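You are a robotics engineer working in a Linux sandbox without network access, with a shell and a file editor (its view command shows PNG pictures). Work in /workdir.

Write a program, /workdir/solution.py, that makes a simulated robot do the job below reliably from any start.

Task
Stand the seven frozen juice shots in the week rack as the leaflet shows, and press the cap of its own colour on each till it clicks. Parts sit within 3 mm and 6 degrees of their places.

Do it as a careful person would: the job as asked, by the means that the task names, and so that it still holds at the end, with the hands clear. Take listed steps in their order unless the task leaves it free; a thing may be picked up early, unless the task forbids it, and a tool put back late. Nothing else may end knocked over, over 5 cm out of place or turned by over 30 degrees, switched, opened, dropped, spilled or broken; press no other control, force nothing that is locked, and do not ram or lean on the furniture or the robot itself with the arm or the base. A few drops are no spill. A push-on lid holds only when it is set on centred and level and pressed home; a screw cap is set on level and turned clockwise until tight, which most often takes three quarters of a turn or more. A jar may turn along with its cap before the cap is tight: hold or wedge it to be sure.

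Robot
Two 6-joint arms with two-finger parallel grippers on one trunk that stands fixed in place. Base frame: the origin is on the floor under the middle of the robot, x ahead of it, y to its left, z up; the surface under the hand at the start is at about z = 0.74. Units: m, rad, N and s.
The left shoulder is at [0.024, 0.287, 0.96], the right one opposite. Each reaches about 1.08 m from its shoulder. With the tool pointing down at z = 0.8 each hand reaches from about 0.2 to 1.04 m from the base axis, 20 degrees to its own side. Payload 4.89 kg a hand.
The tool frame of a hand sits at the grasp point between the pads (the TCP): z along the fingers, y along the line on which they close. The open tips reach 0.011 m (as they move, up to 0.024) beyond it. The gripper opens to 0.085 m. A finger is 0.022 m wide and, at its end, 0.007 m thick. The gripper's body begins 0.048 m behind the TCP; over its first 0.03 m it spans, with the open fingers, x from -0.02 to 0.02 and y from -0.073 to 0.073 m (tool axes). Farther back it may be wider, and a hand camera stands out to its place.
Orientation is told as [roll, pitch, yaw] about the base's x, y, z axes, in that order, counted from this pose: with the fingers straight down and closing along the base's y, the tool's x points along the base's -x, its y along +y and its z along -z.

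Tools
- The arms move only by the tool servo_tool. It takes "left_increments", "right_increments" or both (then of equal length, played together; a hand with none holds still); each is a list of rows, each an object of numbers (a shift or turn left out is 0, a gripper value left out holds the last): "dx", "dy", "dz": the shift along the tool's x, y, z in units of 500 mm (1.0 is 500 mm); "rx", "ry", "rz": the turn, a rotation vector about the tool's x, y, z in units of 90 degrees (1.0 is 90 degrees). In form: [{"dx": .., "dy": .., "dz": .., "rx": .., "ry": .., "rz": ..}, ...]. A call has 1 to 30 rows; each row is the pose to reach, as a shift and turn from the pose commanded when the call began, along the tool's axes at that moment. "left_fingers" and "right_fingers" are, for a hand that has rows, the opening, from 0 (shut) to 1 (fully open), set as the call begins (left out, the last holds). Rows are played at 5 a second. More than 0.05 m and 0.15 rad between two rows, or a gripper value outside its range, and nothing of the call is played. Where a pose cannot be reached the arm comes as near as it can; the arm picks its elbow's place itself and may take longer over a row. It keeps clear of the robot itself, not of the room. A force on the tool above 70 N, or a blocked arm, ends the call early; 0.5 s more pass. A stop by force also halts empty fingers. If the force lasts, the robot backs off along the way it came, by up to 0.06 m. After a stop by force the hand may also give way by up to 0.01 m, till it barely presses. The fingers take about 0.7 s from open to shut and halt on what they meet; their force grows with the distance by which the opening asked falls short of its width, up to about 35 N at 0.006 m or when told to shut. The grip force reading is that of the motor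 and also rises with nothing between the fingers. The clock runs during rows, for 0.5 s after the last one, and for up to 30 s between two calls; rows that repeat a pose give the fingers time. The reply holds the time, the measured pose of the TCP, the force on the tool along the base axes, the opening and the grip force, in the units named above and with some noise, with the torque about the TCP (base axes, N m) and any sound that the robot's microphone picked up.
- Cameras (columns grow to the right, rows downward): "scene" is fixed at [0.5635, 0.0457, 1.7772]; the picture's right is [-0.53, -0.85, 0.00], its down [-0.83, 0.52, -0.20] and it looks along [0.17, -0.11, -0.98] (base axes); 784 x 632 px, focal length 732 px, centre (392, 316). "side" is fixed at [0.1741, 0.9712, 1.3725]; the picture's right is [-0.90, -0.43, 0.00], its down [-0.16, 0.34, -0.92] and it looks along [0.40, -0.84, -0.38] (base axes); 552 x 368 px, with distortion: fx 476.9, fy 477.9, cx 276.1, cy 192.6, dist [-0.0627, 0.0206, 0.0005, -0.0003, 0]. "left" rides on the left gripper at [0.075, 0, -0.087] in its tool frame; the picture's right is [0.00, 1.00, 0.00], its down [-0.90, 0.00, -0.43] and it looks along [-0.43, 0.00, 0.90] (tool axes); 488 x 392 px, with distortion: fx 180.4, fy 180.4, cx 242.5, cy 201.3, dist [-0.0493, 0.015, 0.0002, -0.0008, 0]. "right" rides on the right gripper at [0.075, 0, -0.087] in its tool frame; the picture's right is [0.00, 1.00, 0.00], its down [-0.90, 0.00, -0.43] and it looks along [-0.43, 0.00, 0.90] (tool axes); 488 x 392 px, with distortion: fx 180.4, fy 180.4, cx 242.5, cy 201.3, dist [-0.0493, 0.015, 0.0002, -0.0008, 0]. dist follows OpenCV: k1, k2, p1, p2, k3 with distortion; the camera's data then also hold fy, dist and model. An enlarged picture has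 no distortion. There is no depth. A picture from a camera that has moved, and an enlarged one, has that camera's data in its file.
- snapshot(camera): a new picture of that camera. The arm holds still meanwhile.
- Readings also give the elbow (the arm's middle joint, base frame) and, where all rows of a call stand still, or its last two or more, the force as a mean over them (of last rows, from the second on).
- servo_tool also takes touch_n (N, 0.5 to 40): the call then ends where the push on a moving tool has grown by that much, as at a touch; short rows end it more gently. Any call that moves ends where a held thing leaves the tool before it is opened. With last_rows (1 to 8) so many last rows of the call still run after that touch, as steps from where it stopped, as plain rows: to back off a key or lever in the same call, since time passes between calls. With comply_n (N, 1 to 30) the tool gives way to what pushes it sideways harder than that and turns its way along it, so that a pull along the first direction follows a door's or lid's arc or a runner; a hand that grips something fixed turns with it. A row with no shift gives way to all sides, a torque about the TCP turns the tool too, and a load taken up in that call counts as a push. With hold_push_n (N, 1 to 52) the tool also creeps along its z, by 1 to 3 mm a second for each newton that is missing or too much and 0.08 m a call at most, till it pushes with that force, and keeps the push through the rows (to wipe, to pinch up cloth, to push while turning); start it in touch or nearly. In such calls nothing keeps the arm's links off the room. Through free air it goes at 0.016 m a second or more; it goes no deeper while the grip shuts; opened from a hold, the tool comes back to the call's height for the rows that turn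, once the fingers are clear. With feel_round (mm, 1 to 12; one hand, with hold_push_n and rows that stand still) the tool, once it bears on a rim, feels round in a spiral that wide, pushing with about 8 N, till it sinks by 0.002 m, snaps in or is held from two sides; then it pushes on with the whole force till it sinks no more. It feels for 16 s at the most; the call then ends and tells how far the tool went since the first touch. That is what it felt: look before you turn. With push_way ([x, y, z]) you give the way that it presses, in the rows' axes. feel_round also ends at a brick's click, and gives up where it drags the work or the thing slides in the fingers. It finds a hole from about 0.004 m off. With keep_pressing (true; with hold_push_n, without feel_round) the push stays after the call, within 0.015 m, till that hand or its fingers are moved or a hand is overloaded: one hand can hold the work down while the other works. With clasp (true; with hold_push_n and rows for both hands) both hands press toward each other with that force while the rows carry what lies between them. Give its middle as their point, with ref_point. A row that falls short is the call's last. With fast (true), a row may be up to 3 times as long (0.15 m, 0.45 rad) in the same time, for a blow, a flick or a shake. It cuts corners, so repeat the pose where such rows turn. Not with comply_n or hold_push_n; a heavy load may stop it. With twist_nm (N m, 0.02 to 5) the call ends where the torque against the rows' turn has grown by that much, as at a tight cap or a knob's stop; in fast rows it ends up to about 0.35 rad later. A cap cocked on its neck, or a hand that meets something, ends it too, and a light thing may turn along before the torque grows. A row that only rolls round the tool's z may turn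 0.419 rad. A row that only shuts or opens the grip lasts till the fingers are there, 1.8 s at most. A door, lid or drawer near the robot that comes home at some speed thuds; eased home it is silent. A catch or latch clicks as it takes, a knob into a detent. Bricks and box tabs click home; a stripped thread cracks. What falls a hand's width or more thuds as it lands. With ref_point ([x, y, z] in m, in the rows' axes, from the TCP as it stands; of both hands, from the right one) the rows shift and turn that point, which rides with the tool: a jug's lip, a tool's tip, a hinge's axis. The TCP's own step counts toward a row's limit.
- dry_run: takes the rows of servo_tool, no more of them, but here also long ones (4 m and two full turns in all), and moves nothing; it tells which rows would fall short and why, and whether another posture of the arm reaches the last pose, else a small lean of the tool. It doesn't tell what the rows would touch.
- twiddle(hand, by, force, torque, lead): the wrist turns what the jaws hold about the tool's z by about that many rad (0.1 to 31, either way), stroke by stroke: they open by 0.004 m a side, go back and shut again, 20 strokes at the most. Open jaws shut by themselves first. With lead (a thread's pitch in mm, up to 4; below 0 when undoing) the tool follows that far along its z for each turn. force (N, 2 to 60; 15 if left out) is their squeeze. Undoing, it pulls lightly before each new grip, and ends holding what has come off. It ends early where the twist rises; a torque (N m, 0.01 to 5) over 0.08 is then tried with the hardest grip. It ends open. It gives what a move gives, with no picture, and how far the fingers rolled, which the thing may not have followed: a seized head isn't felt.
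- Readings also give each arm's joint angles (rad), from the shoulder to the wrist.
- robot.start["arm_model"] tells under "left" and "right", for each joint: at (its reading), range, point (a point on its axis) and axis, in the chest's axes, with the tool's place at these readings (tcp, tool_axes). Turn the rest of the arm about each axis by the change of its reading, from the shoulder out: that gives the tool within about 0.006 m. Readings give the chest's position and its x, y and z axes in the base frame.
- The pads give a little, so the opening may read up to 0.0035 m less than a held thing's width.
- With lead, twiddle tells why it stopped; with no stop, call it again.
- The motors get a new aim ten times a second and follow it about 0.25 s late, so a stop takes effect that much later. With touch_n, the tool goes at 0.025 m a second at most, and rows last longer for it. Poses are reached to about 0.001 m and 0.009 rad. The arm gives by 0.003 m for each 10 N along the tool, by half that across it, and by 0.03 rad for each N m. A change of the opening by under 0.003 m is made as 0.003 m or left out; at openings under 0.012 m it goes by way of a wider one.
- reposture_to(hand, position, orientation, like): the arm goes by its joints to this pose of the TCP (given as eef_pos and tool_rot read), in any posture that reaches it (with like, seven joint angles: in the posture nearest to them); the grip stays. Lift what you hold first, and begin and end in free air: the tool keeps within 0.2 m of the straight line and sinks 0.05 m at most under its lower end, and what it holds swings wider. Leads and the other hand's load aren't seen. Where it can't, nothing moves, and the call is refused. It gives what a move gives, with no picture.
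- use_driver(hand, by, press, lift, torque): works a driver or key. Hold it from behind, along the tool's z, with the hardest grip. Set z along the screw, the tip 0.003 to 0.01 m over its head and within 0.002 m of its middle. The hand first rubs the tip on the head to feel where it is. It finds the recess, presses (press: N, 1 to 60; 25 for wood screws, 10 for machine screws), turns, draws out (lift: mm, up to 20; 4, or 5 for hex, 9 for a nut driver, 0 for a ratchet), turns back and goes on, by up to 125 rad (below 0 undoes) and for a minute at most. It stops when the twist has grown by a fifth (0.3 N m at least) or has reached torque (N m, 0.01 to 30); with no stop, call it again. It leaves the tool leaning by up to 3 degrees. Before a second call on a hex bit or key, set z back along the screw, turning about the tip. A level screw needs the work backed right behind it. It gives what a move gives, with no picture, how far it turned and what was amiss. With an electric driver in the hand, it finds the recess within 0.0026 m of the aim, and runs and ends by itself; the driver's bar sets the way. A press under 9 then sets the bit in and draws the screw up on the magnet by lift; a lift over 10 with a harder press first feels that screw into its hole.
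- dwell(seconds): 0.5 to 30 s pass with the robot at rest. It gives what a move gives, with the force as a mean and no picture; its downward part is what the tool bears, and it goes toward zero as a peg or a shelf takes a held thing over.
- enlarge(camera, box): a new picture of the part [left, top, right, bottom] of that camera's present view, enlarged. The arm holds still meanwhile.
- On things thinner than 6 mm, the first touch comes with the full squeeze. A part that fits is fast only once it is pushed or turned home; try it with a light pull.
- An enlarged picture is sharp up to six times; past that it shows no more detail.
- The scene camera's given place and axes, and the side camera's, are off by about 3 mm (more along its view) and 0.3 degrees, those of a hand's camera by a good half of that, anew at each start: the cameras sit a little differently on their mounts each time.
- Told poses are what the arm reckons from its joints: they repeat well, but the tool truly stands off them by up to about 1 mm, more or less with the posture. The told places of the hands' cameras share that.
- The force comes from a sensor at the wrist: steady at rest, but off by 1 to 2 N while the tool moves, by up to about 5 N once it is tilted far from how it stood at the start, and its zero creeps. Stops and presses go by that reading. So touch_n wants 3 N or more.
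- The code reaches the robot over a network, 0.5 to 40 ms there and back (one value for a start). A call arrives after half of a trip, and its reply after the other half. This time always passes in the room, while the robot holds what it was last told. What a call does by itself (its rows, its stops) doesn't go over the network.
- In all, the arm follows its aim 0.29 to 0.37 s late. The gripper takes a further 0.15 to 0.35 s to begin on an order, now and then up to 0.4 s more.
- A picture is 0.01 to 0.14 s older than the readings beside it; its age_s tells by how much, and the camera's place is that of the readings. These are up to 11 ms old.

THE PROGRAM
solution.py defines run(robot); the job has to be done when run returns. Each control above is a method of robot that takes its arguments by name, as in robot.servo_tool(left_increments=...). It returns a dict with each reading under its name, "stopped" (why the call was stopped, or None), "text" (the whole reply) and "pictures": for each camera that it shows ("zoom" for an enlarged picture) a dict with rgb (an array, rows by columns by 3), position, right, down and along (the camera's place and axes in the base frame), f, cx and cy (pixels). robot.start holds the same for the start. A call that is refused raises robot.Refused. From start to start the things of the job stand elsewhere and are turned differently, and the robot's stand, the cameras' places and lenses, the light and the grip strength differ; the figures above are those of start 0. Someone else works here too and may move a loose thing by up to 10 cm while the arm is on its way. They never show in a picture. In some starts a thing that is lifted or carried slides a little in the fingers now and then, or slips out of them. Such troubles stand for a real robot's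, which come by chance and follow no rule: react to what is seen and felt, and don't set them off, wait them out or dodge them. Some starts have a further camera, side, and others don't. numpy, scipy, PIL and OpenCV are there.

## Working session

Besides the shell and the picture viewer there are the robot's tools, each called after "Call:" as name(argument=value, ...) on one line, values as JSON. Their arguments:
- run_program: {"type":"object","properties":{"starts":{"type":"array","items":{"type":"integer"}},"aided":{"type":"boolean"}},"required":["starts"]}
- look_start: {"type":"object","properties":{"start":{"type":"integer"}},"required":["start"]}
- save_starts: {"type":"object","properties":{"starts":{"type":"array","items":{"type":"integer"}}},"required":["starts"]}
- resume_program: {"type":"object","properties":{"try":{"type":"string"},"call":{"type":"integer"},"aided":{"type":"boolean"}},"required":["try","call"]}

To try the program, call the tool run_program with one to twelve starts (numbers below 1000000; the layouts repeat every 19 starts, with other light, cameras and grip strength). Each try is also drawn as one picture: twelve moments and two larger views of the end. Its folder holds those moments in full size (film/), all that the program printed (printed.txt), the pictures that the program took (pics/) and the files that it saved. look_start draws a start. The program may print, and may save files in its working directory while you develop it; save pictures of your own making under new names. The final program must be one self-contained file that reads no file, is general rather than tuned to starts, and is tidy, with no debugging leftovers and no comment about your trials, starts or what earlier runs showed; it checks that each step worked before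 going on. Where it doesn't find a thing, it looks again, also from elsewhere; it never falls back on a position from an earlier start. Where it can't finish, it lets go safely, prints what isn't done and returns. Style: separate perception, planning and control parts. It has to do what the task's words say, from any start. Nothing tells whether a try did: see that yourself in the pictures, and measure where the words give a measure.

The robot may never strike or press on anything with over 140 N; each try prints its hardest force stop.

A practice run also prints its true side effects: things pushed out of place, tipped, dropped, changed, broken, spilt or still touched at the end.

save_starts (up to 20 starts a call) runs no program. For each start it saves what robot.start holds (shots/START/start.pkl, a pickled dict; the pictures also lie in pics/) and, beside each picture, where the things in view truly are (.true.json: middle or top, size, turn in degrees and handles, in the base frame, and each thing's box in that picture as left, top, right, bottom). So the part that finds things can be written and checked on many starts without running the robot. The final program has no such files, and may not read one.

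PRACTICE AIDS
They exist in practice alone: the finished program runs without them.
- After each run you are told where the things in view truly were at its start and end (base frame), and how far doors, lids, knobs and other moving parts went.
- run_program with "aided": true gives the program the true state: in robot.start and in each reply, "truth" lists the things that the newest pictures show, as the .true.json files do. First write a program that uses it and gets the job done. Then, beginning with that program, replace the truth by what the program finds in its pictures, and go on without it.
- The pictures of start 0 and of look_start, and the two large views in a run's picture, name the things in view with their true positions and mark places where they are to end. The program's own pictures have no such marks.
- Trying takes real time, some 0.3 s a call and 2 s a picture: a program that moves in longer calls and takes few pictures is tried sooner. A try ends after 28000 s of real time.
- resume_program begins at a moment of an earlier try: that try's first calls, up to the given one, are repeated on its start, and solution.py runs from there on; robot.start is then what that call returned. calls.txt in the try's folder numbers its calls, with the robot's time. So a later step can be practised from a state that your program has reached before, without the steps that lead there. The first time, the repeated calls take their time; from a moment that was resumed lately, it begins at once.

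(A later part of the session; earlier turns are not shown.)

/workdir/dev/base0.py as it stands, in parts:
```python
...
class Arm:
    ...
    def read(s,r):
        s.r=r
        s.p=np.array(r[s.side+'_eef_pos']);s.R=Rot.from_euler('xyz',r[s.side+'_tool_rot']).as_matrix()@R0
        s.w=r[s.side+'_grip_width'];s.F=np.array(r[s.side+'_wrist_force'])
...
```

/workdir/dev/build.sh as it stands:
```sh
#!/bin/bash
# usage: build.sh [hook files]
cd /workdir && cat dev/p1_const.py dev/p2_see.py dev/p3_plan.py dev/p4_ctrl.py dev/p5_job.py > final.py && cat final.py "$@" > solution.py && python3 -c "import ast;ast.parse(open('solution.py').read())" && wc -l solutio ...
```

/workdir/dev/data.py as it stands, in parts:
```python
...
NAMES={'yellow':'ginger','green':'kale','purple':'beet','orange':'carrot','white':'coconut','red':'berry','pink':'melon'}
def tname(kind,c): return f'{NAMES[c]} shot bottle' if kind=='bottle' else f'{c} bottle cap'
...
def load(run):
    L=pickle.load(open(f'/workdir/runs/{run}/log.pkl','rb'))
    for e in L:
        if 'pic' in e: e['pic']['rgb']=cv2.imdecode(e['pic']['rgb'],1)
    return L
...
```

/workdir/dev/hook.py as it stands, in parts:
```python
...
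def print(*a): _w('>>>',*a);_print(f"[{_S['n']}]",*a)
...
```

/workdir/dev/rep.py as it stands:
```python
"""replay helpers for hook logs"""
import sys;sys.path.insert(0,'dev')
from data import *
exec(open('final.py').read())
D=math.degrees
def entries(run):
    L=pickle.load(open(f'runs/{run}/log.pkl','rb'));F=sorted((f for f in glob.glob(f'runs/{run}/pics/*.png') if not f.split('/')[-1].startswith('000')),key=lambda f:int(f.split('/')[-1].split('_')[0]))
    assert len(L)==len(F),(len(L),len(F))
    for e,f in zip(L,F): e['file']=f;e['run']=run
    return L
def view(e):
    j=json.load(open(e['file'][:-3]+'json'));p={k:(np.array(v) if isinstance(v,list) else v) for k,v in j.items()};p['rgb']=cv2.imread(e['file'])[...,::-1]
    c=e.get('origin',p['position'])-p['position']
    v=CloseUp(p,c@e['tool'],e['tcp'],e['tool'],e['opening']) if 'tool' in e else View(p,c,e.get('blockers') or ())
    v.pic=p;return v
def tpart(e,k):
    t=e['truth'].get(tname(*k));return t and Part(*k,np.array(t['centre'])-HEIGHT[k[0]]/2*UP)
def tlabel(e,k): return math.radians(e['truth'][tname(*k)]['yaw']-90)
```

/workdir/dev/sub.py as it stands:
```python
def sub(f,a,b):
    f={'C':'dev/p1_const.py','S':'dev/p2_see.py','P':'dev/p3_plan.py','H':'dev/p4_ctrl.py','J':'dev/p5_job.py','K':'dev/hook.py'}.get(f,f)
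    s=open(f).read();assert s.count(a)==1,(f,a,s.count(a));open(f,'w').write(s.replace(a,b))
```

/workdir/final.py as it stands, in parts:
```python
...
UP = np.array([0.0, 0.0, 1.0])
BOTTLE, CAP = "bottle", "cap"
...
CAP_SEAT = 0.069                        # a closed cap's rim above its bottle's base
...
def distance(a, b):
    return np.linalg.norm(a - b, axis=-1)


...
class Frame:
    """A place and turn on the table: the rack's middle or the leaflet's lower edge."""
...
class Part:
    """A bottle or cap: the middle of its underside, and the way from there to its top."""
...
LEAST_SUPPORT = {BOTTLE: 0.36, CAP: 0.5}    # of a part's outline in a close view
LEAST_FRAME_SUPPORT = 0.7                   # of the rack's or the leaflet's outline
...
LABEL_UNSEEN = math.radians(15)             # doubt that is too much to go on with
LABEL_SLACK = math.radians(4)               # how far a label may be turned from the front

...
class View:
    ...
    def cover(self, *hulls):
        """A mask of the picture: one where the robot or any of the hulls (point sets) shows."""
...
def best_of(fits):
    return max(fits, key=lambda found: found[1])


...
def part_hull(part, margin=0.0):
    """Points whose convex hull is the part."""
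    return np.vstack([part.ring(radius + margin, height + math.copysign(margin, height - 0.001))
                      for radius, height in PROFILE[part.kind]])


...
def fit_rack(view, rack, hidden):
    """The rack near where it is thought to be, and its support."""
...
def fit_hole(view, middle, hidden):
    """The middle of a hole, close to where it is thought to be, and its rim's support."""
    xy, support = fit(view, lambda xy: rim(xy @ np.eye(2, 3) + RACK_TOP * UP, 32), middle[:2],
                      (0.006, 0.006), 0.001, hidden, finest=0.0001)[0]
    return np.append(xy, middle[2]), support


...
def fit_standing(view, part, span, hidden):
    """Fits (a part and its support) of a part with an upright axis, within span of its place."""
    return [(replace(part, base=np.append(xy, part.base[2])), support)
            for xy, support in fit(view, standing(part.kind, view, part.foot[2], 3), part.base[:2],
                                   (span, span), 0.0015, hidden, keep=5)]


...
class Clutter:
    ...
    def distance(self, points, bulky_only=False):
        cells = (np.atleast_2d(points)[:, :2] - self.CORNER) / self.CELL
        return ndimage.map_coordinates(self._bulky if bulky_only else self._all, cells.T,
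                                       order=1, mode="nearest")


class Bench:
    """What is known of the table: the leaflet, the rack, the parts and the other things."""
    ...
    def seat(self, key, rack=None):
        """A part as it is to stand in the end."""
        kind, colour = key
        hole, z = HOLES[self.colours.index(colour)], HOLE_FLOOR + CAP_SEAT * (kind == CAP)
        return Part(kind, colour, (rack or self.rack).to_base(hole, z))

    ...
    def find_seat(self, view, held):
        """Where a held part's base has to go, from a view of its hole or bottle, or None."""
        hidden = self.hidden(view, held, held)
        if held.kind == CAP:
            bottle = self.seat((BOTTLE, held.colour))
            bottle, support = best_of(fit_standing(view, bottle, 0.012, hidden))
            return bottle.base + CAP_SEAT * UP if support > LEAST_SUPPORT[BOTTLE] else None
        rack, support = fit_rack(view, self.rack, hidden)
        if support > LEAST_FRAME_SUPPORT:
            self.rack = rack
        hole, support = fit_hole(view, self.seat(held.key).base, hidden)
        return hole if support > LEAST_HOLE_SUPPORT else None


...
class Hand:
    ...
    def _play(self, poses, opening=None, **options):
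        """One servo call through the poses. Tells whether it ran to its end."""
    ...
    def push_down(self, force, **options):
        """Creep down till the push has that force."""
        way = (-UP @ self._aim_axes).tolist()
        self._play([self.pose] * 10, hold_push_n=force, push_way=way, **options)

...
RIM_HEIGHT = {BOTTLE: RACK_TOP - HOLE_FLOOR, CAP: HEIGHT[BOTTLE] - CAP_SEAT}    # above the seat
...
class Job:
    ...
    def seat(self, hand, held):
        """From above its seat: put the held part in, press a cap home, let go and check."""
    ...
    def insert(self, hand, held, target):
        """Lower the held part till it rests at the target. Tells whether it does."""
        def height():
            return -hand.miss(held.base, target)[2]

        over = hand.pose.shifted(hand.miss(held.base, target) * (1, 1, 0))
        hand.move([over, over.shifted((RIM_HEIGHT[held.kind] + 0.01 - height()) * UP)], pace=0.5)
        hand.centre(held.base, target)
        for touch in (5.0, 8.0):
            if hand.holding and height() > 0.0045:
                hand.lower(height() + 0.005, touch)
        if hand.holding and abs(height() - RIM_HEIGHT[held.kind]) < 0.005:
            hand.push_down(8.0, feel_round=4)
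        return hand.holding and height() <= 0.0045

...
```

```bash
cd /workdir && cat dev/sub.py && python3 - <<'E'
import sys;sys.path.insert(0,'dev')
from sub import *
sub('S','''        hidden = self.hidden(view, held, held)
        if held.kind == CAP:
            bottle = self.seat((BOTTLE, held.colour))
            bottle, support = best_of(fit_standing(view, bottle, 0.012, hidden))
            return bottle.base + CAP_SEAT * UP if support > LEAST_SUPPORT[BOTTLE] else None
        rack, support = fit_rack(view, self.rack, hidden)
        if support > LEAST_FRAME_SUPPORT:
            self.rack = rack
        hole, support = fit_hole(view, self.seat(held.key).base, hidden)
''','''        rack, support = fit_rack(view, self.rack, view.cover(
            *(part_hull(part, 0.002) for part in (*self.parts, held))))
        if support > LEAST_FRAME_SUPPORT:
            self.rack = rack
        bottle, hidden = self.seat((BOTTLE, held.colour)), self.hidden(view, held, held)
        if held.kind == CAP:
            bottle, support = best_of(fit_standing(view, bottle, 0.012, hidden))
            return bottle.base + CAP_SEAT * UP if support > LEAST_SUPPORT[BOTTLE] else None
        hole, support = fit_hole(view, bottle.base, hidden)
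''')
sub('S','LABEL_SLACK = math.radians(4)               #','LABEL_SLACK = math.radians(3.5)             #')
sub('J','''        if hand.holding and abs(height() - RIM_HEIGHT[held.kind]) < 0.005:
            hand.push_down(8.0, feel_round=4)
''','''        for aid in ({}, {"feel_round": 4}):     # feeling round comes last: it can drag the rack
            if hand.holding and abs(height() - RIM_HEIGHT[held.kind]) < 0.005:
                hand.push_down(8.0, **aid)
''')
E
dev/build.sh dev/hook.py && diff dev/final_024.py final.py; ls dev/h_*; cat dev/h_chaos.py | head -60
```

```text
def sub(f,a,b):
    f={'C':'dev/p1_const.py','S':'dev/p2_see.py','P':'dev/p3_plan.py','H':'dev/p4_ctrl.py','J':'dev/p5_job.py','K':'dev/hook.py'}.get(f,f)
    s=open(f).read();assert s.count(a)==1,(f,a,s.count(a));open(f,'w').write(s.replace(a,b))
2193 solution.py
226c226
< LABEL_SLACK = math.radians(4)               # how far a label may be turned from the front
---
> LABEL_SLACK = math.radians(3.5)             # how far a label may be turned from the front
1048c1048,1052
<         hidden = self.hidden(view, held, held)
---
>         rack, support = fit_rack(view, self.rack, view.cover(
>             *(part_hull(part, 0.002) for part in (*self.parts, held))))
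>         if support > LEAST_FRAME_SUPPORT:
>             self.rack = rack
>         bottle, hidden = self.seat((BOTTLE, held.colour)), self.hidden(view, held, held)
1050d1053
<             bottle = self.seat((BOTTLE, held.colour))
1053,1056c1056
<         rack, support = fit_rack(view, self.rack, hidden)
<         if support > LEAST_FRAME_SUPPORT:
<             self.rack = rack
<         hole, support = fit_hole(view, self.seat(held.key).base, hidden)
---
>         hole, support = fit_hole(view, bottle.base, hidden)
2029,2030c2029,2031
<         if hand.holding and abs(height() - RIM_HEIGHT[held.kind]) < 0.005:
<             hand.push_down(8.0, feel_round=4)
---
>         for aid in ({}, {"feel_round": 4}):     # feeling round comes last: it can drag the rack
>             if hand.holding and abs(height() - RIM_HEIGHT[held.kind]) < 0.005:
>                 hand.push_down(8.0, **aid)
dev/h_chaos.py
dev/h_chaos2.py
dev/h_chaos3.py
dev/h_chaos4.py
dev/h_drop.py
dev/h_short.py


_carry=Job.carry;_S['dropped']=set()
def _chaos(s,hand,held,pose,lift):
    rng=_S.setdefault('rng',np.random.default_rng(int(abs(s.robot.start['left_eef_pos'][0])*1e4)+_SEED))
    if held.key not in _S['dropped']:
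        _S['dropped'].add(held.key)
        if rng.random()<_P:
            hand.shift(lift*UP,pace=0.6);way=(pose.tcp-hand.pose.tcp)*(1,1,0);L=np.linalg.norm(way);d=rng.uniform(0,min(0.12,0.6*L))
            hand.move([hand.pose.shifted(d*unit(way))],pace=0.7)
            hand.move([hand.pose.shifted(0.03*unit(way)),hand.pose.shifted(0.08*unit(way))],hand.opening+0.005,pace=0.7);hand.set_fingers(0.0);_S['cur']=None
            raise Setback('chaos')
    return _carry(s,hand,held,pose,lift)
Job.carry=_chaos
_wrap(Job,'make_room',None,lambda s,p:_w(' make_room'))
_wrap(Job,'set_down',lambda r,s,h,held,p:_w('  set_down dz',_mm(h.tcp-p.tcp)))
_wrap(Bench,'orient',lambda r,s,v,p:(p.lying or not r.upright) and _w('   orient',np.round(r.axis,2),_fl()))
_P,_SEED=0.3,0
```

Call:
run_program(starts=[408,415,514,403,509,201], aided=true)

```text
start 408: the program ran to its end; ended at 736 s after 360 calls; force stops 0; side effects: none; picture: runs/026_start408/film.png
truly, at the start (base frame, m): week rack middle [0.823, -0.018, 0.755], turned -88.0 degrees; ginger shot bottle middle [0.776, 0.299, 0.781], turned 101.0 degrees; kale shot bottle middle [0.605, -0.287, 0.781], turned -32.0 degrees; beet shot bottle middle [0.614, 0.281, 0.781], turned 71.0 degrees; carrot shot bottle middle [0.616, -0.064, 0.781], turned 40.0 degrees; coconut shot bottle middle [0.688, 0.224, 0.781], turned 22.0 degrees; berry shot bottle middle [0.75, 0.163, 0.781], turned 156.0 degrees; melon shot bottle middle [0.664, 0.037, 0.781], turned 146.0 degrees; yellow bottle cap middle [0.846, -0.366, 0.748], turned 76.0 degrees; green bottle cap middle [0.59, 0.064, 0.748], turned 5.0 degrees; purple bottle cap middle [0.668, 0.15, 0.748], turned -12.0 degrees; orange bottle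 cap middle [0.758, -0.231, 0.748], turned 5.0 degrees; white bottle cap middle [0.731, -0.32, 0.748], turned -108.0 degrees; red bottle cap middle [0.642, -0.132, 0.748], turned -2.0 degrees; pink bottle cap middle [0.7, -0.122, 0.748], turned -50.0 degrees; hopper middle [0.665, 0.44, 0.766], turned -90.0 degrees
truly, at the end (base frame, m): week rack middle [0.823, -0.018, 0.755], turned -88.0 degrees; ginger shot bottle middle [0.854, 0.073, 0.789], turned -90.0 degrees; kale shot bottle middle [0.856, 0.013, 0.789], turned -88.0 degrees; beet shot bottle middle [0.86, -0.046, 0.789], turned -89.0 degrees; carrot shot bottle middle [0.861, -0.105, 0.789], turned -87.0 degrees; coconut shot bottle middle [0.797, 0.042, 0.789], turned -88.0 degrees; berry shot bottle middle [0.798, -0.019, 0.789], turned -88.0 degrees; melon shot bottle middle [0.8, -0.078, 0.789], turned -89.0 degrees; yellow bottle cap middle [0.854, 0.073, 0.825], turned 101.0 degrees; green bottle cap middle [0.856, 0.013, 0.825], turned 5.0 degrees; purple bottle cap middle [0.86, -0.046, 0.825], turned -19.0 degrees; orange bottle cap middle [0.861, -0.105, 0.825], turned 5.0 degrees; white bottle cap middle [0.797, 0.042, 0.825], turned -89.0 degrees; red bottle cap middle [0.798, -0.019, 0.825], turned -1.0 degrees; pink bottle cap middle [0.8, -0.078, 0.825], turned -50.0 degrees; hopper middle [0.665, 0.44, 0.766], turned -90.0 degrees
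[159] purple cap: it is not where it should be
[284] white cap: it slipped out of the fingers
[360] All seven shots stand in the rack with their caps on.
[360] final 0.9/-2/36 1.0/0/36 1.2/-1/36 1.7/1/36 0.9/0/36 1.0/0/36 1.4/-1/36

start 415: the program ran to its end; ended at 758 s after 375 calls; force stops 0; side effects: none; picture: runs/026_start415/film.png
truly, at the start (base frame, m): week rack middle [0.832, -0.016, 0.755], turned -92.0 degrees; ginger shot bottle middle [0.638, 0.039, 0.781], turned 73.0 degrees; kale shot bottle middle [0.49, 0.187, 0.781], turned 101.0 degrees; beet shot bottle middle [0.777, 0.145, 0.781], turned 94.0 degrees; carrot shot bottle middle [0.557, 0.035, 0.781], turned -26.0 degrees; coconut shot bottle middle [0.846, 0.207, 0.781], turned 105.0 degrees; berry shot bottle middle [0.947, 0.247, 0.781], turned -49.0 degrees; melon shot bottle middle [0.631, 0.182, 0.781], turned 158.0 degrees; yellow bottle cap middle [0.857, -0.183, 0.748], turned 29.0 degrees; green bottle cap middle [0.68, -0.23, 0.748], turned 48.0 degrees; purple bottle cap middle [0.599, -0.329, 0.748], turned 28.0 degrees; orange bottle cap middle [0.665, -0.134, 0.748], turned -159.0 degrees; white bottle cap middle [0.611, -0.213, 0.748], turned 13.0 degrees; red bottle cap middle [0.733, -0.085, 0.748], turned -89.0 degrees; pink bottle cap middle [0.783, -0.188, 0.748], turned -160.0 degrees; hopper middle [0.665, 0.44, 0.766], turned -90.0 degrees
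truly, at the end (base frame, m): week rack middle [0.833, -0.016, 0.755], turned -92.0 degrees; ginger shot bottle middle [0.87, 0.073, 0.789], turned -92.0 degrees; kale shot bottle middle [0.87, 0.013, 0.789], turned -93.0 degrees; beet shot bottle middle [0.866, -0.047, 0.789], turned -93.0 degrees; carrot shot bottle middle [0.865, -0.106, 0.789], turned -92.0 degrees; coconut shot bottle middle [0.812, 0.045, 0.789], turned -93.0 degrees; berry shot bottle middle [0.808, -0.014, 0.789], turned -92.0 degrees; melon shot bottle middle [0.807, -0.075, 0.789], turned -91.0 degrees; yellow bottle cap middle [0.87, 0.073, 0.825], turned 15.0 degrees; green bottle cap middle [0.87, 0.013, 0.825], turned 48.0 degrees; purple bottle cap middle [0.866, -0.047, 0.825], turned 29.0 degrees; orange bottle cap middle [0.865, -0.106, 0.825], turned -159.0 degrees; white bottle cap middle [0.812, 0.045, 0.825], turned 13.0 degrees; red bottle cap middle [0.808, -0.014, 0.825], turned -74.0 degrees; pink bottle cap middle [0.807, -0.075, 0.825], turned -169.0 degrees; hopper middle [0.665, 0.44, 0.766], turned -90.0 degrees
[157] purple cap: it is not where it should be
[233] TURN white bottle 4 err(0.3 0.5 0.0) lab 2
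[375] All seven shots stand in the rack with their caps on.
[375] final 1.2/0/36 1.0/-1/36 1.0/-1/36 1.2/0/36 0.9/-1/36 1.5/0/36 0.1/1/36

start 514: the program ran to its end; ended at 741 s after 373 calls; force stops 0; side effects: none; picture: runs/026_start514/film.png
truly, at the start (base frame, m): week rack middle [0.831, 0.026, 0.755], turned -87.0 degrees; ginger shot bottle middle [0.787, 0.245, 0.781], turned 43.0 degrees; kale shot bottle middle [0.682, 0.211, 0.781], turned 16.0 degrees; beet shot bottle middle [0.684, 0.063, 0.781], turned 137.0 degrees; carrot shot bottle middle [0.695, -0.165, 0.781], turned -163.0 degrees; coconut shot bottle middle [0.612, 0.016, 0.781], turned 61.0 degrees; berry shot bottle middle [0.886, 0.266, 0.781], turned 88.0 degrees; melon shot bottle middle [0.514, 0.155, 0.781], turned 121.0 degrees; yellow bottle cap middle [0.74, -0.232, 0.748], turned 59.0 degrees; green bottle cap middle [0.578, -0.048, 0.748], turned -1.0 degrees; purple bottle cap middle [0.725, -0.008, 0.748], turned -109.0 degrees; orange bottle cap middle [0.866, -0.201, 0.748], turned -18.0 degrees; white bottle cap middle [0.589, -0.203, 0.748], turned -99.0 degrees; red bottle cap middle [0.624, -0.118, 0.748], turned 39.0 degrees; pink bottle cap middle [0.809, -0.182, 0.748], turned 139.0 degrees; pulp cup middle [0.79, 0.368, 0.793], turned -90.0 degrees
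truly, at the end (base frame, m): week rack middle [0.831, 0.026, 0.755], turned -87.0 degrees; ginger shot bottle middle [0.861, 0.119, 0.789], turned -87.0 degrees; kale shot bottle middle [0.864, 0.059, 0.789], turned -87.0 degrees; beet shot bottle middle [0.867, -0.002, 0.789], turned -88.0 degrees; carrot shot bottle middle [0.87, -0.061, 0.789], turned -86.0 degrees; coconut shot bottle middle [0.804, 0.086, 0.789], turned -88.0 degrees; berry shot bottle middle [0.807, 0.026, 0.789], turned -89.0 degrees; melon shot bottle middle [0.811, -0.034, 0.789], turned -85.0 degrees; yellow bottle cap middle [0.861, 0.119, 0.825], turned 59.0 degrees; green bottle cap middle [0.864, 0.059, 0.825], turned 37.0 degrees; purple bottle cap middle [0.867, -0.002, 0.825], turned -108.0 degrees; orange bottle cap middle [0.87, -0.061, 0.825], turned -18.0 degrees; white bottle cap middle [0.804, 0.086, 0.825], turned -99.0 degrees; red bottle cap middle [0.807, 0.026, 0.825], turned 39.0 degrees; pink bottle cap middle [0.811, -0.034, 0.825], turned 139.0 degrees; hopper middle [0.665, 0.44, 0.766], turned -90.0 degrees
[32] TURN yellow bottle -4 err(-0.1 1.8 0.0) lab -2
[289] TURN pink bottle -4 err(2.7 0.7 0.0) lab -2
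[373] All seven shots stand in the rack with their caps on.
[373] final 1.3/0/36 1.3/0/36 0.5/-1/36 1.2/1/36 1.3/-1/36 1.3/-2/36 1.4/2/36

start 403: the program ran to its end; ended at 866 s after 394 calls; force stops 0; side effects: none; picture: runs/026_start403/film.png
truly, at the start (base frame, m): week rack middle [0.843, 0.013, 0.755], turned -91.0 degrees; ginger shot bottle middle [0.644, 0.123, 0.781], turned 122.0 degrees; kale shot bottle middle [0.7, -0.073, 0.781], turned 110.0 degrees; beet shot bottle middle [0.729, 0.001, 0.781], turned 12.0 degrees; carrot shot bottle middle [0.886, 0.26, 0.781], turned 118.0 degrees; coconut shot bottle middle [0.729, 0.069, 0.781], turned -179.0 degrees; berry shot bottle middle [0.586, 0.252, 0.781], turned 56.0 degrees; melon shot bottle middle [0.98, 0.158, 0.781], turned -18.0 degrees; yellow bottle cap middle [0.84, -0.198, 0.748], turned 107.0 degrees; green bottle cap middle [0.609, -0.119, 0.748], turned 116.0 degrees; purple bottle cap middle [0.81, 0.226, 0.748], turned -78.0 degrees; orange bottle cap middle [0.888, -0.394, 0.748], turned 55.0 degrees; white bottle cap middle [0.698, -0.166, 0.748], turned -51.0 degrees; red bottle cap middle [0.734, -0.236, 0.748], turned 135.0 degrees; pink bottle cap middle [0.73, -0.381, 0.748], turned -46.0 degrees; hopper middle [0.715, 0.44, 0.766], turned -90.0 degrees
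truly, at the end (base frame, m): week rack middle [0.843, 0.013, 0.755], turned -91.0 degrees; ginger shot bottle middle [0.879, 0.102, 0.789], turned -91.0 degrees; kale shot bottle middle [0.879, 0.042, 0.789], turned -90.0 degrees; beet shot bottle middle [0.877, -0.017, 0.789], turned -90.0 degrees; carrot shot bottle middle [0.877, -0.077, 0.789], turned -93.0 degrees; coconut shot bottle middle [0.82, 0.072, 0.789], turned -90.0 degrees; berry shot bottle middle [0.819, 0.012, 0.789], turned -90.0 degrees; melon shot bottle middle [0.82, -0.047, 0.789], turned -89.0 degrees; yellow bottle cap middle [0.879, 0.102, 0.825], turned 107.0 degrees; green bottle cap middle [0.879, 0.042, 0.825], turned 115.0 degrees; purple bottle cap middle [0.877, -0.017, 0.825], turned -78.0 degrees; orange bottle cap middle [0.877, -0.077, 0.825], turned 34.0 degrees; white bottle cap middle [0.82, 0.072, 0.825], turned -51.0 degrees; red bottle cap middle [0.819, 0.012, 0.825], turned 135.0 degrees; pink bottle cap middle [0.82, -0.047, 0.825], turned -11.0 degrees; hopper middle [0.715, 0.44, 0.766], turned -90.0 degrees
[201] orange cap: it is not where it should be
[394] All seven shots stand in the rack with their caps on.
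[394] final 0.7/0/36 0.6/1/36 0.8/1/36 0.8/-2/36 1.4/1/36 1.4/1/36 2.1/2/36

start 509: the program ran to its end; ended at 737 s after 359 calls; force stops 0; side effects: none; picture: runs/026_start509/film.png
truly, at the start (base frame, m): week rack middle [0.716, -0.106, 0.755], turned 92.0 degrees; ginger shot bottle middle [0.688, 0.128, 0.781], turned 86.0 degrees; kale shot bottle middle [0.575, 0.012, 0.781], turned -124.0 degrees; beet shot bottle middle [0.704, 0.215, 0.781], turned -133.0 degrees; carrot shot bottle middle [0.58, -0.076, 0.781], turned 130.0 degrees; coconut shot bottle middle [0.515, 0.141, 0.781], turned -2.0 degrees; berry shot bottle middle [0.884, 0.226, 0.781], turned -135.0 degrees; melon shot bottle middle [0.635, 0.213, 0.781], turned -55.0 degrees; yellow bottle cap middle [0.692, -0.296, 0.748], turned -139.0 degrees; green bottle cap middle [0.445, -0.272, 0.748], turned 146.0 degrees; purple bottle cap middle [0.516, -0.222, 0.748], turned 113.0 degrees; orange bottle cap middle [0.636, -0.436, 0.748], turned -4.0 degrees; white bottle cap middle [0.548, -0.152, 0.748], turned 63.0 degrees; red bottle cap middle [0.504, -0.082, 0.748], turned -171.0 degrees; pink bottle cap middle [0.603, -0.313, 0.748], turned 25.0 degrees; pulp cup middle [0.69, 0.318, 0.793], turned -90.0 degrees
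truly, at the end (base frame, m): week rack middle [0.717, -0.106, 0.755], turned 92.0 degrees; ginger shot bottle middle [0.684, -0.196, 0.789], turned 93.0 degrees; kale shot bottle middle [0.682, -0.137, 0.789], turned 93.0 degrees; beet shot bottle middle [0.68, -0.077, 0.789], turned 94.0 degrees; carrot shot bottle middle [0.678, -0.017, 0.789], turned 91.0 degrees; coconut shot bottle middle [0.741, -0.166, 0.789], turned 89.0 degrees; berry shot bottle middle [0.741, -0.105, 0.789], turned 92.0 degrees; melon shot bottle middle [0.738, -0.045, 0.789], turned 93.0 degrees; yellow bottle cap middle [0.684, -0.196, 0.825], turned -139.0 degrees; green bottle cap middle [0.682, -0.137, 0.825], turned 146.0 degrees; purple bottle cap middle [0.68, -0.077, 0.825], turned 113.0 degrees; orange bottle cap middle [0.678, -0.017, 0.825], turned 80.0 degrees; white bottle cap middle [0.741, -0.166, 0.825], turned 63.0 degrees; red bottle cap middle [0.741, -0.105, 0.825], turned -171.0 degrees; pink bottle cap middle [0.738, -0.045, 0.825], turned 25.0 degrees; hopper middle [0.565, 0.39, 0.766], turned -90.0 degrees
[359] All seven shots stand in the rack with their caps on.
[359] final 1.6/1/36 1.1/1/36 1.0/2/36 0.9/-1/36 2.3/-3/36 0.2/0/36 0.9/1/36

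start 201: the program ran to its end; ended at 739 s after 360 calls; force stops 0; side effects: none; picture: runs/026_start201/film.png
truly, at the start (base frame, m): week rack middle [0.853, -0.021, 0.755], turned -96.0 degrees; ginger shot bottle middle [0.619, -0.047, 0.781], turned 57.0 degrees; kale shot bottle middle [0.974, 0.342, 0.781], turned 18.0 degrees; beet shot bottle middle [1.03, 0.24, 0.781], turned -20.0 degrees; carrot shot bottle middle [0.717, 0.039, 0.781], turned 124.0 degrees; coconut shot bottle middle [0.928, 0.249, 0.781], turned -152.0 degrees; berry shot bottle middle [0.653, 0.192, 0.781], turned 20.0 degrees; melon shot bottle middle [0.71, 0.18, 0.781], turned -91.0 degrees; yellow bottle cap middle [0.722, -0.223, 0.748], turned -159.0 degrees; green bottle cap middle [0.722, -0.096, 0.748], turned -79.0 degrees; purple bottle cap middle [0.697, -0.158, 0.748], turned -10.0 degrees; orange bottle cap middle [0.873, -0.206, 0.748], turned -80.0 degrees; white bottle cap middle [0.667, -0.233, 0.748], turned -50.0 degrees; red bottle cap middle [0.746, -0.282, 0.748], turned 157.0 degrees; pink bottle cap middle [0.955, -0.31, 0.748], turned -103.0 degrees; hopper middle [0.715, 0.44, 0.766], turned -90.0 degrees
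truly, at the end (base frame, m): week rack middle [0.854, -0.021, 0.755], turned -97.0 degrees; ginger shot bottle middle [0.899, 0.063, 0.789], turned -96.0 degrees; kale shot bottle middle [0.893, 0.004, 0.789], turned -96.0 degrees; beet shot bottle middle [0.886, -0.055, 0.789], turned -97.0 degrees; carrot shot bottle middle [0.88, -0.115, 0.789], turned -97.0 degrees; coconut shot bottle middle [0.837, 0.042, 0.789], turned -98.0 degrees; berry shot bottle middle [0.831, -0.019, 0.789], turned -97.0 degrees; melon shot bottle middle [0.824, -0.079, 0.789], turned -95.0 degrees; yellow bottle cap middle [0.899, 0.063, 0.825], turned -159.0 degrees; green bottle cap middle [0.893, 0.004, 0.825], turned -79.0 degrees; purple bottle cap middle [0.886, -0.055, 0.825], turned -9.0 degrees; orange bottle cap middle [0.88, -0.115, 0.825], turned -80.0 degrees; white bottle cap middle [0.837, 0.042, 0.825], turned -50.0 degrees; red bottle cap middle [0.831, -0.019, 0.825], turned 156.0 degrees; pink bottle cap middle [0.824, -0.079, 0.825], turned -103.0 degrees; hopper middle [0.715, 0.44, 0.766], turned -90.0 degrees
[360] All seven shots stand in the rack with their caps on.
[360] final 1.3/1/36 0.8/1/36 0.9/0/36 2.3/0/36 0.7/-1/36 1.2/0/36 1.8/2/36
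```

```bash
cd /workdir && grep -B2 -A3 "since the first\|0 8.0 \|[0-9] 8.0 " runs/026*/trace.txt | cut -c1-200 | sed 's/runs\///; s/\/trace.txt//' | head -70; grep -B8 -A6 "not where it should" runs/026_start4{08,15,03}/trace.txt | cut -c1-200 | sed 's/runs\///; s/\/trace.txt//'
```

```text
026_start201-[19]   confirm 0.005 standing 0.60 d(0.2 -0.2 0.0) err(-0.9 -0.2 0.0) lab -0 doubt 1
026_start201-[24]   held held 0.61 rack 0.78 hole 0.86 err(1.0 -0.1 0.6) lab -0 seat err(1.9 -0.4) REL(0.9 -0.3)
026_start201:[30]    lower 0.0251 8.0 touch [0.8986 0.0676 0.8305]
026_start201-[31]   insert True miss (0.6 -0.4 -0.3)
026_start201-[35]   confirm 0.005 standing 0.67 d(0.6 -1.5 0.0) err(0.6 -0.0 0.0) lab -3 doubt 3
026_start201-[39] green bottle t=96
--
026_start201-[50]   confirm 0.005 standing 0.68 d(0.0 -0.2 0.0) err(-1.2 -0.8 0.0) lab -1 doubt 1
026_start201-[54]   held held 0.67 rack 0.85 hole 0.85 err(0.5 -0.4 0.6) lab 0 seat err(1.7 -0.5) REL(1.1 -0.1)
026_start201:[60]    lower 0.0241 8.0 touch [0.8907 0.0106 0.8351]
026_start201-[61]   insert True miss (-0.0 -0.2 0.2)
026_start201-[65]   confirm 0.005 standing 0.67 d(1.1 0.0 0.0) err(0.7 0.7 0.0) lab 0 doubt 2
026_start201-[69] purple bottle t=157
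--
026_start201-[211]   confirm 0.005 standing 0.68 d(0.0 0.6 0.0) err(-0.2 -0.8 0.0)
026_start201-[215]   held held 0.69 rack 0.83 standing 0.74 err(1.0 -0.8 -0.9) seat err(1.5 -0.8) REL(0.5 -0.1)
026_start201:[221]    lower 0.0168 8.0 touch [ 0.8802 -0.1146  0.8452]
026_start201-[221]   insert True miss (0.0 -0.4 -0.7)
026_start201-[222]    !  ['heard: snap'] F [-5.4, 0.7, 18.2] [0.8801, -0.1142, 0.8441]
026_start201-[226]   confirm 0.005 standing 0.72 d(-0.7 -0.4 0.0) err(0.7 -0.2 0.0) lab -15 doubt 2
--
026_start403-[304]   confirm 0.005 standing 0.62 d(0.2 0.2 0.0) err(0.1 0.5 0.0) lab 0 doubt 1
026_start403-[309]   held held 0.64 rack 0.77 hole 0.87 err(-1.1 -0.5 0.7) lab -4 seat err(0.5 -0.9) REL(1.6 -0.4)
026_start403:[312]    lower 0.0247 8.0 touch [ 0.8159 -0.0496  0.8136]
026_start403-[312]   insert True miss (-0.4 0.0 -0.8)
026_start403-[316]   confirm 0.005 standing 0.56 d(2.1 1.1 0.0) err(0.5 0.7 0.0) lab -3 doubt 2
026_start403-[319] white cap t=717
--
026_start403-[326]   confirm 0.005 standing 0.55 d(0.4 -0.6 0.0) err(0.1 0.6 0.0)
026_start403-[330]   held held 0.68 rack 0.67 standing 0.60 err(0.2 1.8 -0.8) seat err(-5.2 4.3) REL(-5.4 2.5)
026_start403:[336]    lower 0.0176 8.0 touch [0.8143 0.0776 0.8571]
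026_start403:[338]    !  ['the left tool went since the first touch: [0.0, -0.0002, -0.0003]'] F [0.1, 0.1, 7.4] [0.8145, 0.077, 0.8565]
026_start403-[338]   insert False miss (-0.7 0.7 -12.1)
026_start403-[340]   held held 0.68 rack 0.64 standing 0.63 err(0.7 2.0 0.3) seat err(1.0 1.2) REL(0.3 -0.8)
026_start403-[343]   insert True miss (0.2 0.1 -1.3)
--
026_start408-[68]   confirm 0.005 standing 0.69 d(0.0 -0.2 0.0) err(-0.1 -1.4 0.0) lab 0 doubt 1
026_start408-[73]   held held 0.69 rack 0.85 hole 0.87 err(0.2 0.7 0.6) lab 0 seat err(-0.4 1.3) REL(-0.6 0.6)
026_start408:[76]    lower 0.0236 8.0 free [ 0.8569 -0.0422  0.8114]
026_start408-[76]   insert True miss (-0.2 -0.2 -0.3)
026_start408-[80]   confirm 0.005 standing 0.74 d(0.9 0.8 0.0) err(-0.5 1.3 0.0) lab 0 doubt 1
026_start408-[82]   survey OFF white bottleerr(-7.5 0.5 0.0)
--
026_start415-[218]   confirm 0.005 standing 0.57 d(0.4 0.2 0.0) err(-0.2 2.6 0.0) lab 0 doubt 0
026_start415-[223]   held held 0.63 rack 0.73 hole 0.85 err(-1.0 0.2 1.1) lab -2 seat err(0.7 -0.0) REL(1.7 -0.2)
026_start415:[229]    lower 0.0246 8.0 touch [0.8111 0.0456 0.8145]
026_start415-[229]   insert True miss (0.2 -0.7 -0.9)
026_start415-[233]   confirm 0.005 standing 0.54 d(1.5 0.8 0.0) err(0.3 0.5 0.0) lab 2 doubt 2
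026_start415-[233] >>> TURN white bottle 4 err(0.3 0.5 0.0) lab 2
--
026_start415-[280]   confirm 0.005 standing 0.57 d(0.2 0.2 0.0) err(-1.4 1.0 0.0) lab 0 doubt 1
026_start415-[284]   held held 0.64 rack 0.57 hole 0.84 err(-1.0 -0.8 1.7) lab -3 seat err(0.9 0.2) REL(1.9 1.0)
026_start415:[289]    lower 0.0258 8.0 touch [ 0.8051 -0.0761  0.834 ]
026_start415-[290]   insert True miss (0.6 0.3 -4.4)
026_start415-[294]   confirm 0.005 standing 0.62 d(0.6 0.2 0.0) err(0.4 0.3 0.0) lab -1 doubt 2
026_start415-[297] white cap t=618
--
026_start509-[316]   confirm 0.005 standing 0.69 d(0.9 -0.4 0.0) err(-0.7 1.1 0.0)
026_start509-[320]   held held 0.69 rack 0.84 standing 0.76 err(-0.3 1.5 0.1) seat err(-0.7 2.0) REL(-0.4 0.5)
026_start509:[323]    lower 0.0176 8.0 touch [ 0.7392 -0.102   0.8565]
026_start509-[324]   insert True miss (-0.3 0.3 -1.0)
026_start509-[325]    !  ['heard: snap'] F [-0.2, -0.1, 24.3] [0.7395, -0.103, 0.8436]
026_start509-[329]   confirm 0.005 standing 0.72 d(-0.4 0.0 0.0) err(-1.1 2.0 0.0) lab -97 doubt 11
--
026_start514-[148]   confirm 0.005 standing 0.67 d(0.0 0.8 0.0) err(-0.4 1.3 0.0)
026_start514-[155]   held held 0.65 rack 0.83 standing 0.77 err(0.4 0.5 -1.9) seat err(0.3 0.9) REL(-0.0 0.4)
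026_start514:[158]    lower 0.0163 8.0 free [0.8644 0.0593 0.8408]
026_start514-[158]   insert True miss (-0.6 0.9 0.5)
026_start514-[159]    !  ['heard: snap'] F [-2.1, -1.1, 23.9] [0.8649, 0.0588, 0.8397]
026_start514-[163]   confirm 0.005 standing 0.69 d(-1.5 0.9 0.0) err(-0.2 0.8 0.0) lab -124 doubt 2
026_start408-[150]   confirm 0.005 standing 0.75 d(-0.4 0.0 0.0) err(-0.7 -0.2 0.0) lab -94 doubt 2
026_start408-[153]   survey OFF white bottleerr(-7.5 0.5 0.0)
026_start408-[153] purple cap t=309
026_start408-[155]   recognise purple cap 0.02 standing 0.75 lying 0.45 bore 0.18 err(-0.5 -0.8 0.0)
026_start408-[155]  hop right tilt 0>0 yaw 35>35 cost 0.7 seat True
026_start408-[157]   confirm 0.012 standing 0.70 d(-0.2 0.2 0.0) err(-0.7 -0.6 0.0)
026_start408-[158]    ~~MOVED purple bottle cap [0.668, 0.15, 0.748] -> [0.601, 0.197, 0.748] tilt 0 yaw -12.0 -19.0
026_start408-[159]   confirm 0.005 standing 0.18 NONE
026_start408:[159] >>> purple cap: it is not where it should be
026_start408-[162]   survey OFF white bottleerr(-7.5 0.5 0.0)
026_start408-[162] purple cap t=329
026_start408-[164]   recognise purple cap 0.02 standing 0.76 lying 0.44 bore 0.19 err(-0.4 -1.4 0.0)
026_start408-[164]  hop right tilt 0>0 yaw 35>35 cost 0.7 seat True
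026_start408-[166]   confirm 0.012 standing 0.70 d(-0.2 0.8 0.0) err(-0.6 -0.6 0.0)
026_start408-[168]   confirm 0.005 standing 0.68 d(0.4 0.2 0.0) err(-0.2 -0.4 0.0)
--
026_start415-[145]    !  ['heard: snap'] F [-4.7, -1.8, 16.8] [0.8677, 0.0125, 0.845]
026_start415-[149]   confirm 0.005 standing 0.74 d(-0.4 -0.2 0.0) err(0.4 0.1 0.0) lab -140 doubt 2
026_start415-[151] purple cap t=338
026_start415-[153]   recognise purple cap 0.02 standing 0.72 lying 0.43 bore 0.13 err(0.4 -0.2 0.0)
026_start415-[153]  hop right tilt 0>0 yaw 15>15 cost 0.7 seat True
026_start415-[155]   confirm 0.012 standing 0.71 d(0.0 -0.2 0.0) err(0.4 -0.4 0.0)
026_start415-[156]    ~~MOVED purple bottle cap [0.599, -0.329, 0.748] -> [0.55, -0.296, 0.748] tilt 0 yaw 28.0 29.0
026_start415-[157]   confirm 0.005 standing 0.22 NONE
026_start415:[157] >>> purple cap: it is not where it should be
026_start415-[160] purple cap t=355
026_start415-[162]   recognise purple cap 0.02 standing 0.74 lying 0.45 bore 0.16 err(0.9 0.2 0.0)
026_start415-[162]  hop right tilt 0>0 yaw 20>20 cost 0.7 seat True
026_start415-[164]   confirm 0.012 standing 0.71 d(0.2 0.0 0.0) err(1.1 0.2 0.0)
026_start415-[166]   confirm 0.005 standing 0.69 d(-0.6 0.2 0.0) err(0.5 0.4 0.0)
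026_start415-[170]   held held 0.70 rack 0.83 standing 0.79 err(1.3 0.7 -0.4) seat err(0.8 0.5) REL(-0.6 -0.1)
--
026_start403-[187]    !  ['heard: snap'] F [0.3, -0.2, 16.7] [0.8731, -0.0151, 0.8439]
026_start403-[191]   confirm 0.005 standing 0.72 d(-1.1 -0.2 0.0) err(-0.8 0.8 0.0) lab -12 doubt 2
026_start403-[194] orange cap t=426
026_start403-[196]   recognise orange cap 0.02 standing 0.71 lying 0.39 bore 0.10 err(-1.1 -0.4 0.0)
026_start403-[196]  hop right tilt 10>10 yaw -55>10 cost 1.2 seat True
026_start403-[198]   confirm 0.012 standing 0.70 d(0.2 0.4 0.0) err(-0.9 -0.0 0.0)
026_start403-[200]    ~~MOVED orange bottle cap [0.888, -0.394, 0.748] -> [0.856, -0.299, 0.748] tilt 0 yaw 55.0 34.0
026_start403-[201]   confirm 0.005 standing 0.18 NONE
026_start403:[201] >>> orange cap: it is not where it should be
026_start403-[204] orange cap t=450
026_start403-[206]   recognise orange cap 0.02 standing 0.72 lying 0.44 bore 0.14 err(0.9 0.3 0.0)
026_start403-[206]  hop right tilt 0>0 yaw 15>15 cost 0.7 seat True
026_start403-[208]   confirm 0.012 standing 0.73 d(-0.7 -0.2 0.0) err(0.1 0.1 0.0)
026_start403-[213]   confirm 0.005 standing 0.72 d(0.0 0.2 0.0) err(0.1 0.3 0.0)
026_start403-[217]   held held 0.65 rack 0.82 standing 0.74 err(0.1 0.5 0.1) seat err(-0.2 0.0) REL(-0.3 -0.5)
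```

```bash
cd /workdir && grep -n "^def fit_standing" -A22 final.py; grep -n "^def fit(" -A32 final.py; cat > dev/t71.py <<'E'
import sys;sys.path.insert(0,'dev')
from rep import *
out=[]
runs=sorted(glob.glob('runs/01[1-9]*/log.pkl')+glob.glob('runs/02*/log.pkl'))[int(sys.argv[1])::2]
for d in runs:
    run=d.split('/')[1]
    try: L=entries(run)
    except Exception as x: continue
    sv=None
    for e in L:
        if e.get('tag')=='survey': sv=e
        if e.get('tag')=='held' and e['part'][0]==CAP and sv and 'rack' in sv and 'week rack' in e['truth']:
            held=Part(*e['part']);bk=(BOTTLE,held.colour)
            if tname(*bk) not in e['truth'] or tname(*held.key) not in e['truth']: continue
            v=view(e);B=Bench(None,Frame(*sv['rack']),list(NAMES));B.placed=sv['placed'];B.loose={k:Part(*p) for k,p in sv['loose'].items() if k!=held.key}
            r,s=fit_rack(v,B.rack,v.cover(*(part_hull(p,0.002) for p in (*B.parts,held))))
            if s>LEAST_FRAME_SUPPORT: B.rack=r
            b=B.seat(bk);F=fit_standing(v,b,0.012,B.hidden(v,held,held))
            herr=(held.middle-e['truth'][tname(*held.key)]['centre'])[:2]
            out.append(dict(run=run,n=e['n'],c=held.colour,rs=s,F=[(sup,1000*distance(p.base,b.base),1000*np.linalg.norm((p.base-tpart(e,bk).base)[:2]-herr)) for p,sup in F]))
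pickle.dump(out,open(f'dev/capseat{sys.argv[1]}.pkl','wb'))
E
(timeout 560 python3 dev/t71.py 0 &) ; timeout 560 python3 dev/t71.py 1; for i in $(seq 10); do pgrep -f t71.py >/dev/null || break; sleep 3; done; ls -la dev/capseat*
```

```text
709:def fit_standing(view, part, span, hidden):
710-    """Fits (a part and its support) of a part with an upright axis, within span of its place."""
711-    return [(replace(part, base=np.append(xy, part.base[2])), support)
712-            for xy, support in fit(view, standing(part.kind, view, part.foot[2], 3), part.base[:2],
713-                                   (span, span), 0.0015, hidden, keep=5)]
714-
715-
716-def fit_lying(view, part, span, turn, hidden):
717-    """Fits of a part on its side, within span and turn of how it is thought to lie."""
718-    half, lever = HEIGHT[part.kind] / 2, max(HEIGHT[part.kind] / 2, RADIUS[part.kind])
719-
720-    def base_and_axis(values):
721-        axis = heading(values[..., 2] / lever)
722-        return values * (1, 1, 0) + part.middle[2] * UP - half * axis, axis
723-
724-    def outline(detail):
725-        return lambda values: part_outline(part.kind, *base_and_axis(values), view.origin, detail)
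726-
727-    guesses = fit(view, outline(1), (*part.middle[:2], lever * bearing(part.axis)),
728-                  (span, span, lever * turn), 0.004, hidden, keep=8, finest=0.001)
729-    fits = [fit(view, outline(3), guess, np.full(3, 0.003), 0.0015, hidden, keep=1)[0]
730-            for guess, _ in guesses]
731-    return [(Part(*part.key, *base_and_axis(values)), support) for values, support in fits]
393:def fit(view, outline, start, span, step, hidden=None, keep=3, finest=0.0002):
394-    """The parameters within span of start at which an outline best matches the picture.
395-
396-    outline turns arrays of parameters (lengths, or angles times a lever) into strokes.
397-    Gives the best few fits with their support, the best first.
398-    """
399-    hidden = np.zeros_like(view.rgb[..., 0]) if hidden is None else hidden
400-    start = np.asarray(start, float)
401-    pixel = view.pixel_size(outline(start).mean((0, 1)))
402-
403-    def support(trials):
404-        flat = trials.reshape(-1, len(start))
405-        return np.concatenate([view.support(outline(flat[i:i + 2000]), 0.6 * step / pixel, hidden)
406-                               for i in range(0, len(flat), 2000)]).reshape(trials.shape[:-1])
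407-
408-    def offsets(counts):
409-        return np.stack(np.meshgrid(*(np.arange(-n, n + 1) for n in counts), indexing="ij"), -1)
410-
411-    grid = start + step * offsets(np.round(np.asarray(span) / step))
412-    scores = support(grid)
413-    peaks = (scores == ndimage.maximum_filter(scores, 3)) & (scores >= 0.2 * scores.max())
414-    best = grid[peaks][np.argsort(-scores[peaks])[:keep]]
415-    around = offsets([1] * len(start)).reshape(-1, len(start))
416-    while step > finest:
417-        step /= 2
418-        for _ in range(2):
419-            trials = best[:, None] + step * around
420-            scores = support(trials)
421-            best = trials[np.arange(len(best)), scores.argmax(1)]
422-    return sorted(zip(best, scores.max(1)), key=lambda found: -found[1])
423-
424-
425-def best_of(fits):
-rw-r--r-- 1 agent agent 299252 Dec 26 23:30 dev/capseat.pkl
-rw-r--r-- 1 agent agent  70613 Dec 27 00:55 dev/capseat0.pkl
-rw-r--r-- 1 agent agent  67429 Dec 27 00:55 dev/capseat1.pkl
```

```bash
cd /workdir && python3 - <<'E'
import pickle,numpy as np
R=pickle.load(open('dev/capseat0.pkl','rb'))+pickle.load(open('dev/capseat1.pkl','rb'))
print(len(R))
for k in (0,0.005,0.01,0.015,0.02):
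    ch=[max(r['F'],key=lambda f:f[0]-k*f[1]) for r in R]
    e=np.array([c[2] for c in ch]);print(k,'>2.5mm',(e>2.5).sum(),'>4',(e>4).sum(),'max',e.max().round(1))
for r in R:
    if r['F'][0][2]>2.5: print(r['run'],r['n'],r['c'],round(r['rs'],2),np.round(r['F'],2).tolist()[:3])
good=[min(r['F'],key=lambda f:f[2]) for r in R]
print('true dist from seat',np.percentile([g[1] for g in good],(50,90,99,100)).round(1))
m=np.array([min(r['F'],key=lambda f:f[2])[0]-max([f[0] for f in r['F'] if f[2]>3.5] or [0]) for r in R]);print('margin',np.percentile(m,(0,1,2,5,10,50)).round(3))
E
```

```text
427
0 >2.5mm 5 >4 4 max 7.1
0.005 >2.5mm 2 >4 1 max 6.9
0.01 >2.5mm 1 >4 0 max 2.7
0.015 >2.5mm 1 >4 0 max 2.7
0.02 >2.5mm 1 >4 0 max 2.7
011_start11 308 white 0.67 [[0.59, 5.29, 6.91], [0.59, 0.77, 2.34], [0.52, 9.98, 8.41]]
026_start201 307 white 0.65 [[0.59, 1.91, 2.73], [0.58, 6.12, 7.24], [0.48, 11.97, 10.73]]
011_start12 288 white 0.65 [[0.6, 7.06, 6.94], [0.58, 2.77, 2.4], [0.49, 11.37, 11.17]]
015_start101 390 white 0.61 [[0.61, 6.1, 7.13], [0.6, 2.14, 1.78], [0.52, 9.84, 8.15]]
026_start403 330 white 0.67 [[0.6, 7.03, 6.0], [0.59, 2.61, 1.32], [0.48, 11.5, 12.14]]
true dist from seat [1.  1.9 6.4 8.3]
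margin [-0.025  0.01   0.027  0.055  0.074  0.109]
```

```bash
cd /workdir && python3 - <<'E'
import sys;sys.path.insert(0,'dev')
from sub import *
sub('S','''        bottle, hidden = self.seat((BOTTLE, held.colour)), self.hidden(view, held, held)
        if held.kind == CAP:
            bottle, support = best_of(fit_standing(view, bottle, 0.012, hidden))
            return bottle.base + CAP_SEAT * UP if support > LEAST_SUPPORT[BOTTLE] else None
        hole, support = fit_hole(view, bottle.base, hidden)
''','''        seat, hidden = self.seat((BOTTLE, held.colour)), self.hidden(view, held, held)
        if held.kind == CAP:    # of fits that are about as good, the one nearest the hole counts
            bottle, support = max(fit_standing(view, seat, 0.012, hidden), key=lambda found:
                                  found[1] - 10 * distance(found[0].base, seat.base))
            return bottle.base + CAP_SEAT * UP if support > LEAST_SUPPORT[BOTTLE] else None
        hole, support = fit_hole(view, seat.base, hidden)
''')
sub('H','self._play([self.pose] * 10, hold_push_n','self._play([self.pose] * 16, hold_push_n')
E
dev/build.sh && cmp solution.py final.py && python3 dev/t50.py; python3 -c "import ast;ast.parse(open('solution.py').read())"; awk 'length>100' solution.py | wc -l; diff dev/final_024.py solution.py; cp solution.py dev/final_027.py
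```

```text
2103 solution.py
unused ['__getitem__']
attrs []
undefined set()
0
226c226
< LABEL_SLACK = math.radians(4)               # how far a label may be turned from the front
---
> LABEL_SLACK = math.radians(3.5)             # how far a label may be turned from the front
1048,1053c1048,1049
<         hidden = self.hidden(view, held, held)
<         if held.kind == CAP:
<             bottle = self.seat((BOTTLE, held.colour))
<             bottle, support = best_of(fit_standing(view, bottle, 0.012, hidden))
<             return bottle.base + CAP_SEAT * UP if support > LEAST_SUPPORT[BOTTLE] else None
<         rack, support = fit_rack(view, self.rack, hidden)
---
>         rack, support = fit_rack(view, self.rack, view.cover(
>             *(part_hull(part, 0.002) for part in (*self.parts, held))))
1056c1052,1057
<         hole, support = fit_hole(view, self.seat(held.key).base, hidden)
---
>         seat, hidden = self.seat((BOTTLE, held.colour)), self.hidden(view, held, held)
>         if held.kind == CAP:    # of fits that are about as good, the one nearest the hole counts
>             bottle, support = max(fit_standing(view, seat, 0.012, hidden), key=lambda found:
>                                   found[1] - 10 * distance(found[0].base, seat.base))
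>             return bottle.base + CAP_SEAT * UP if support > LEAST_SUPPORT[BOTTLE] else None
>         hole, support = fit_hole(view, seat.base, hidden)
1630c1631
<         self._play([self.pose] * 10, hold_push_n=force, push_way=way, **options)
---
>         self._play([self.pose] * 16, hold_push_n=force, push_way=way, **options)
2029,2030c2030,2032
<         if hand.holding and abs(height() - RIM_HEIGHT[held.kind]) < 0.005:
<             hand.push_down(8.0, feel_round=4)
---
>         for aid in ({}, {"feel_round": 4}):     # feeling round comes last: it can drag the rack
>             if hand.holding and abs(height() - RIM_HEIGHT[held.kind]) < 0.005:
>                 hand.push_down(8.0, **aid)
```

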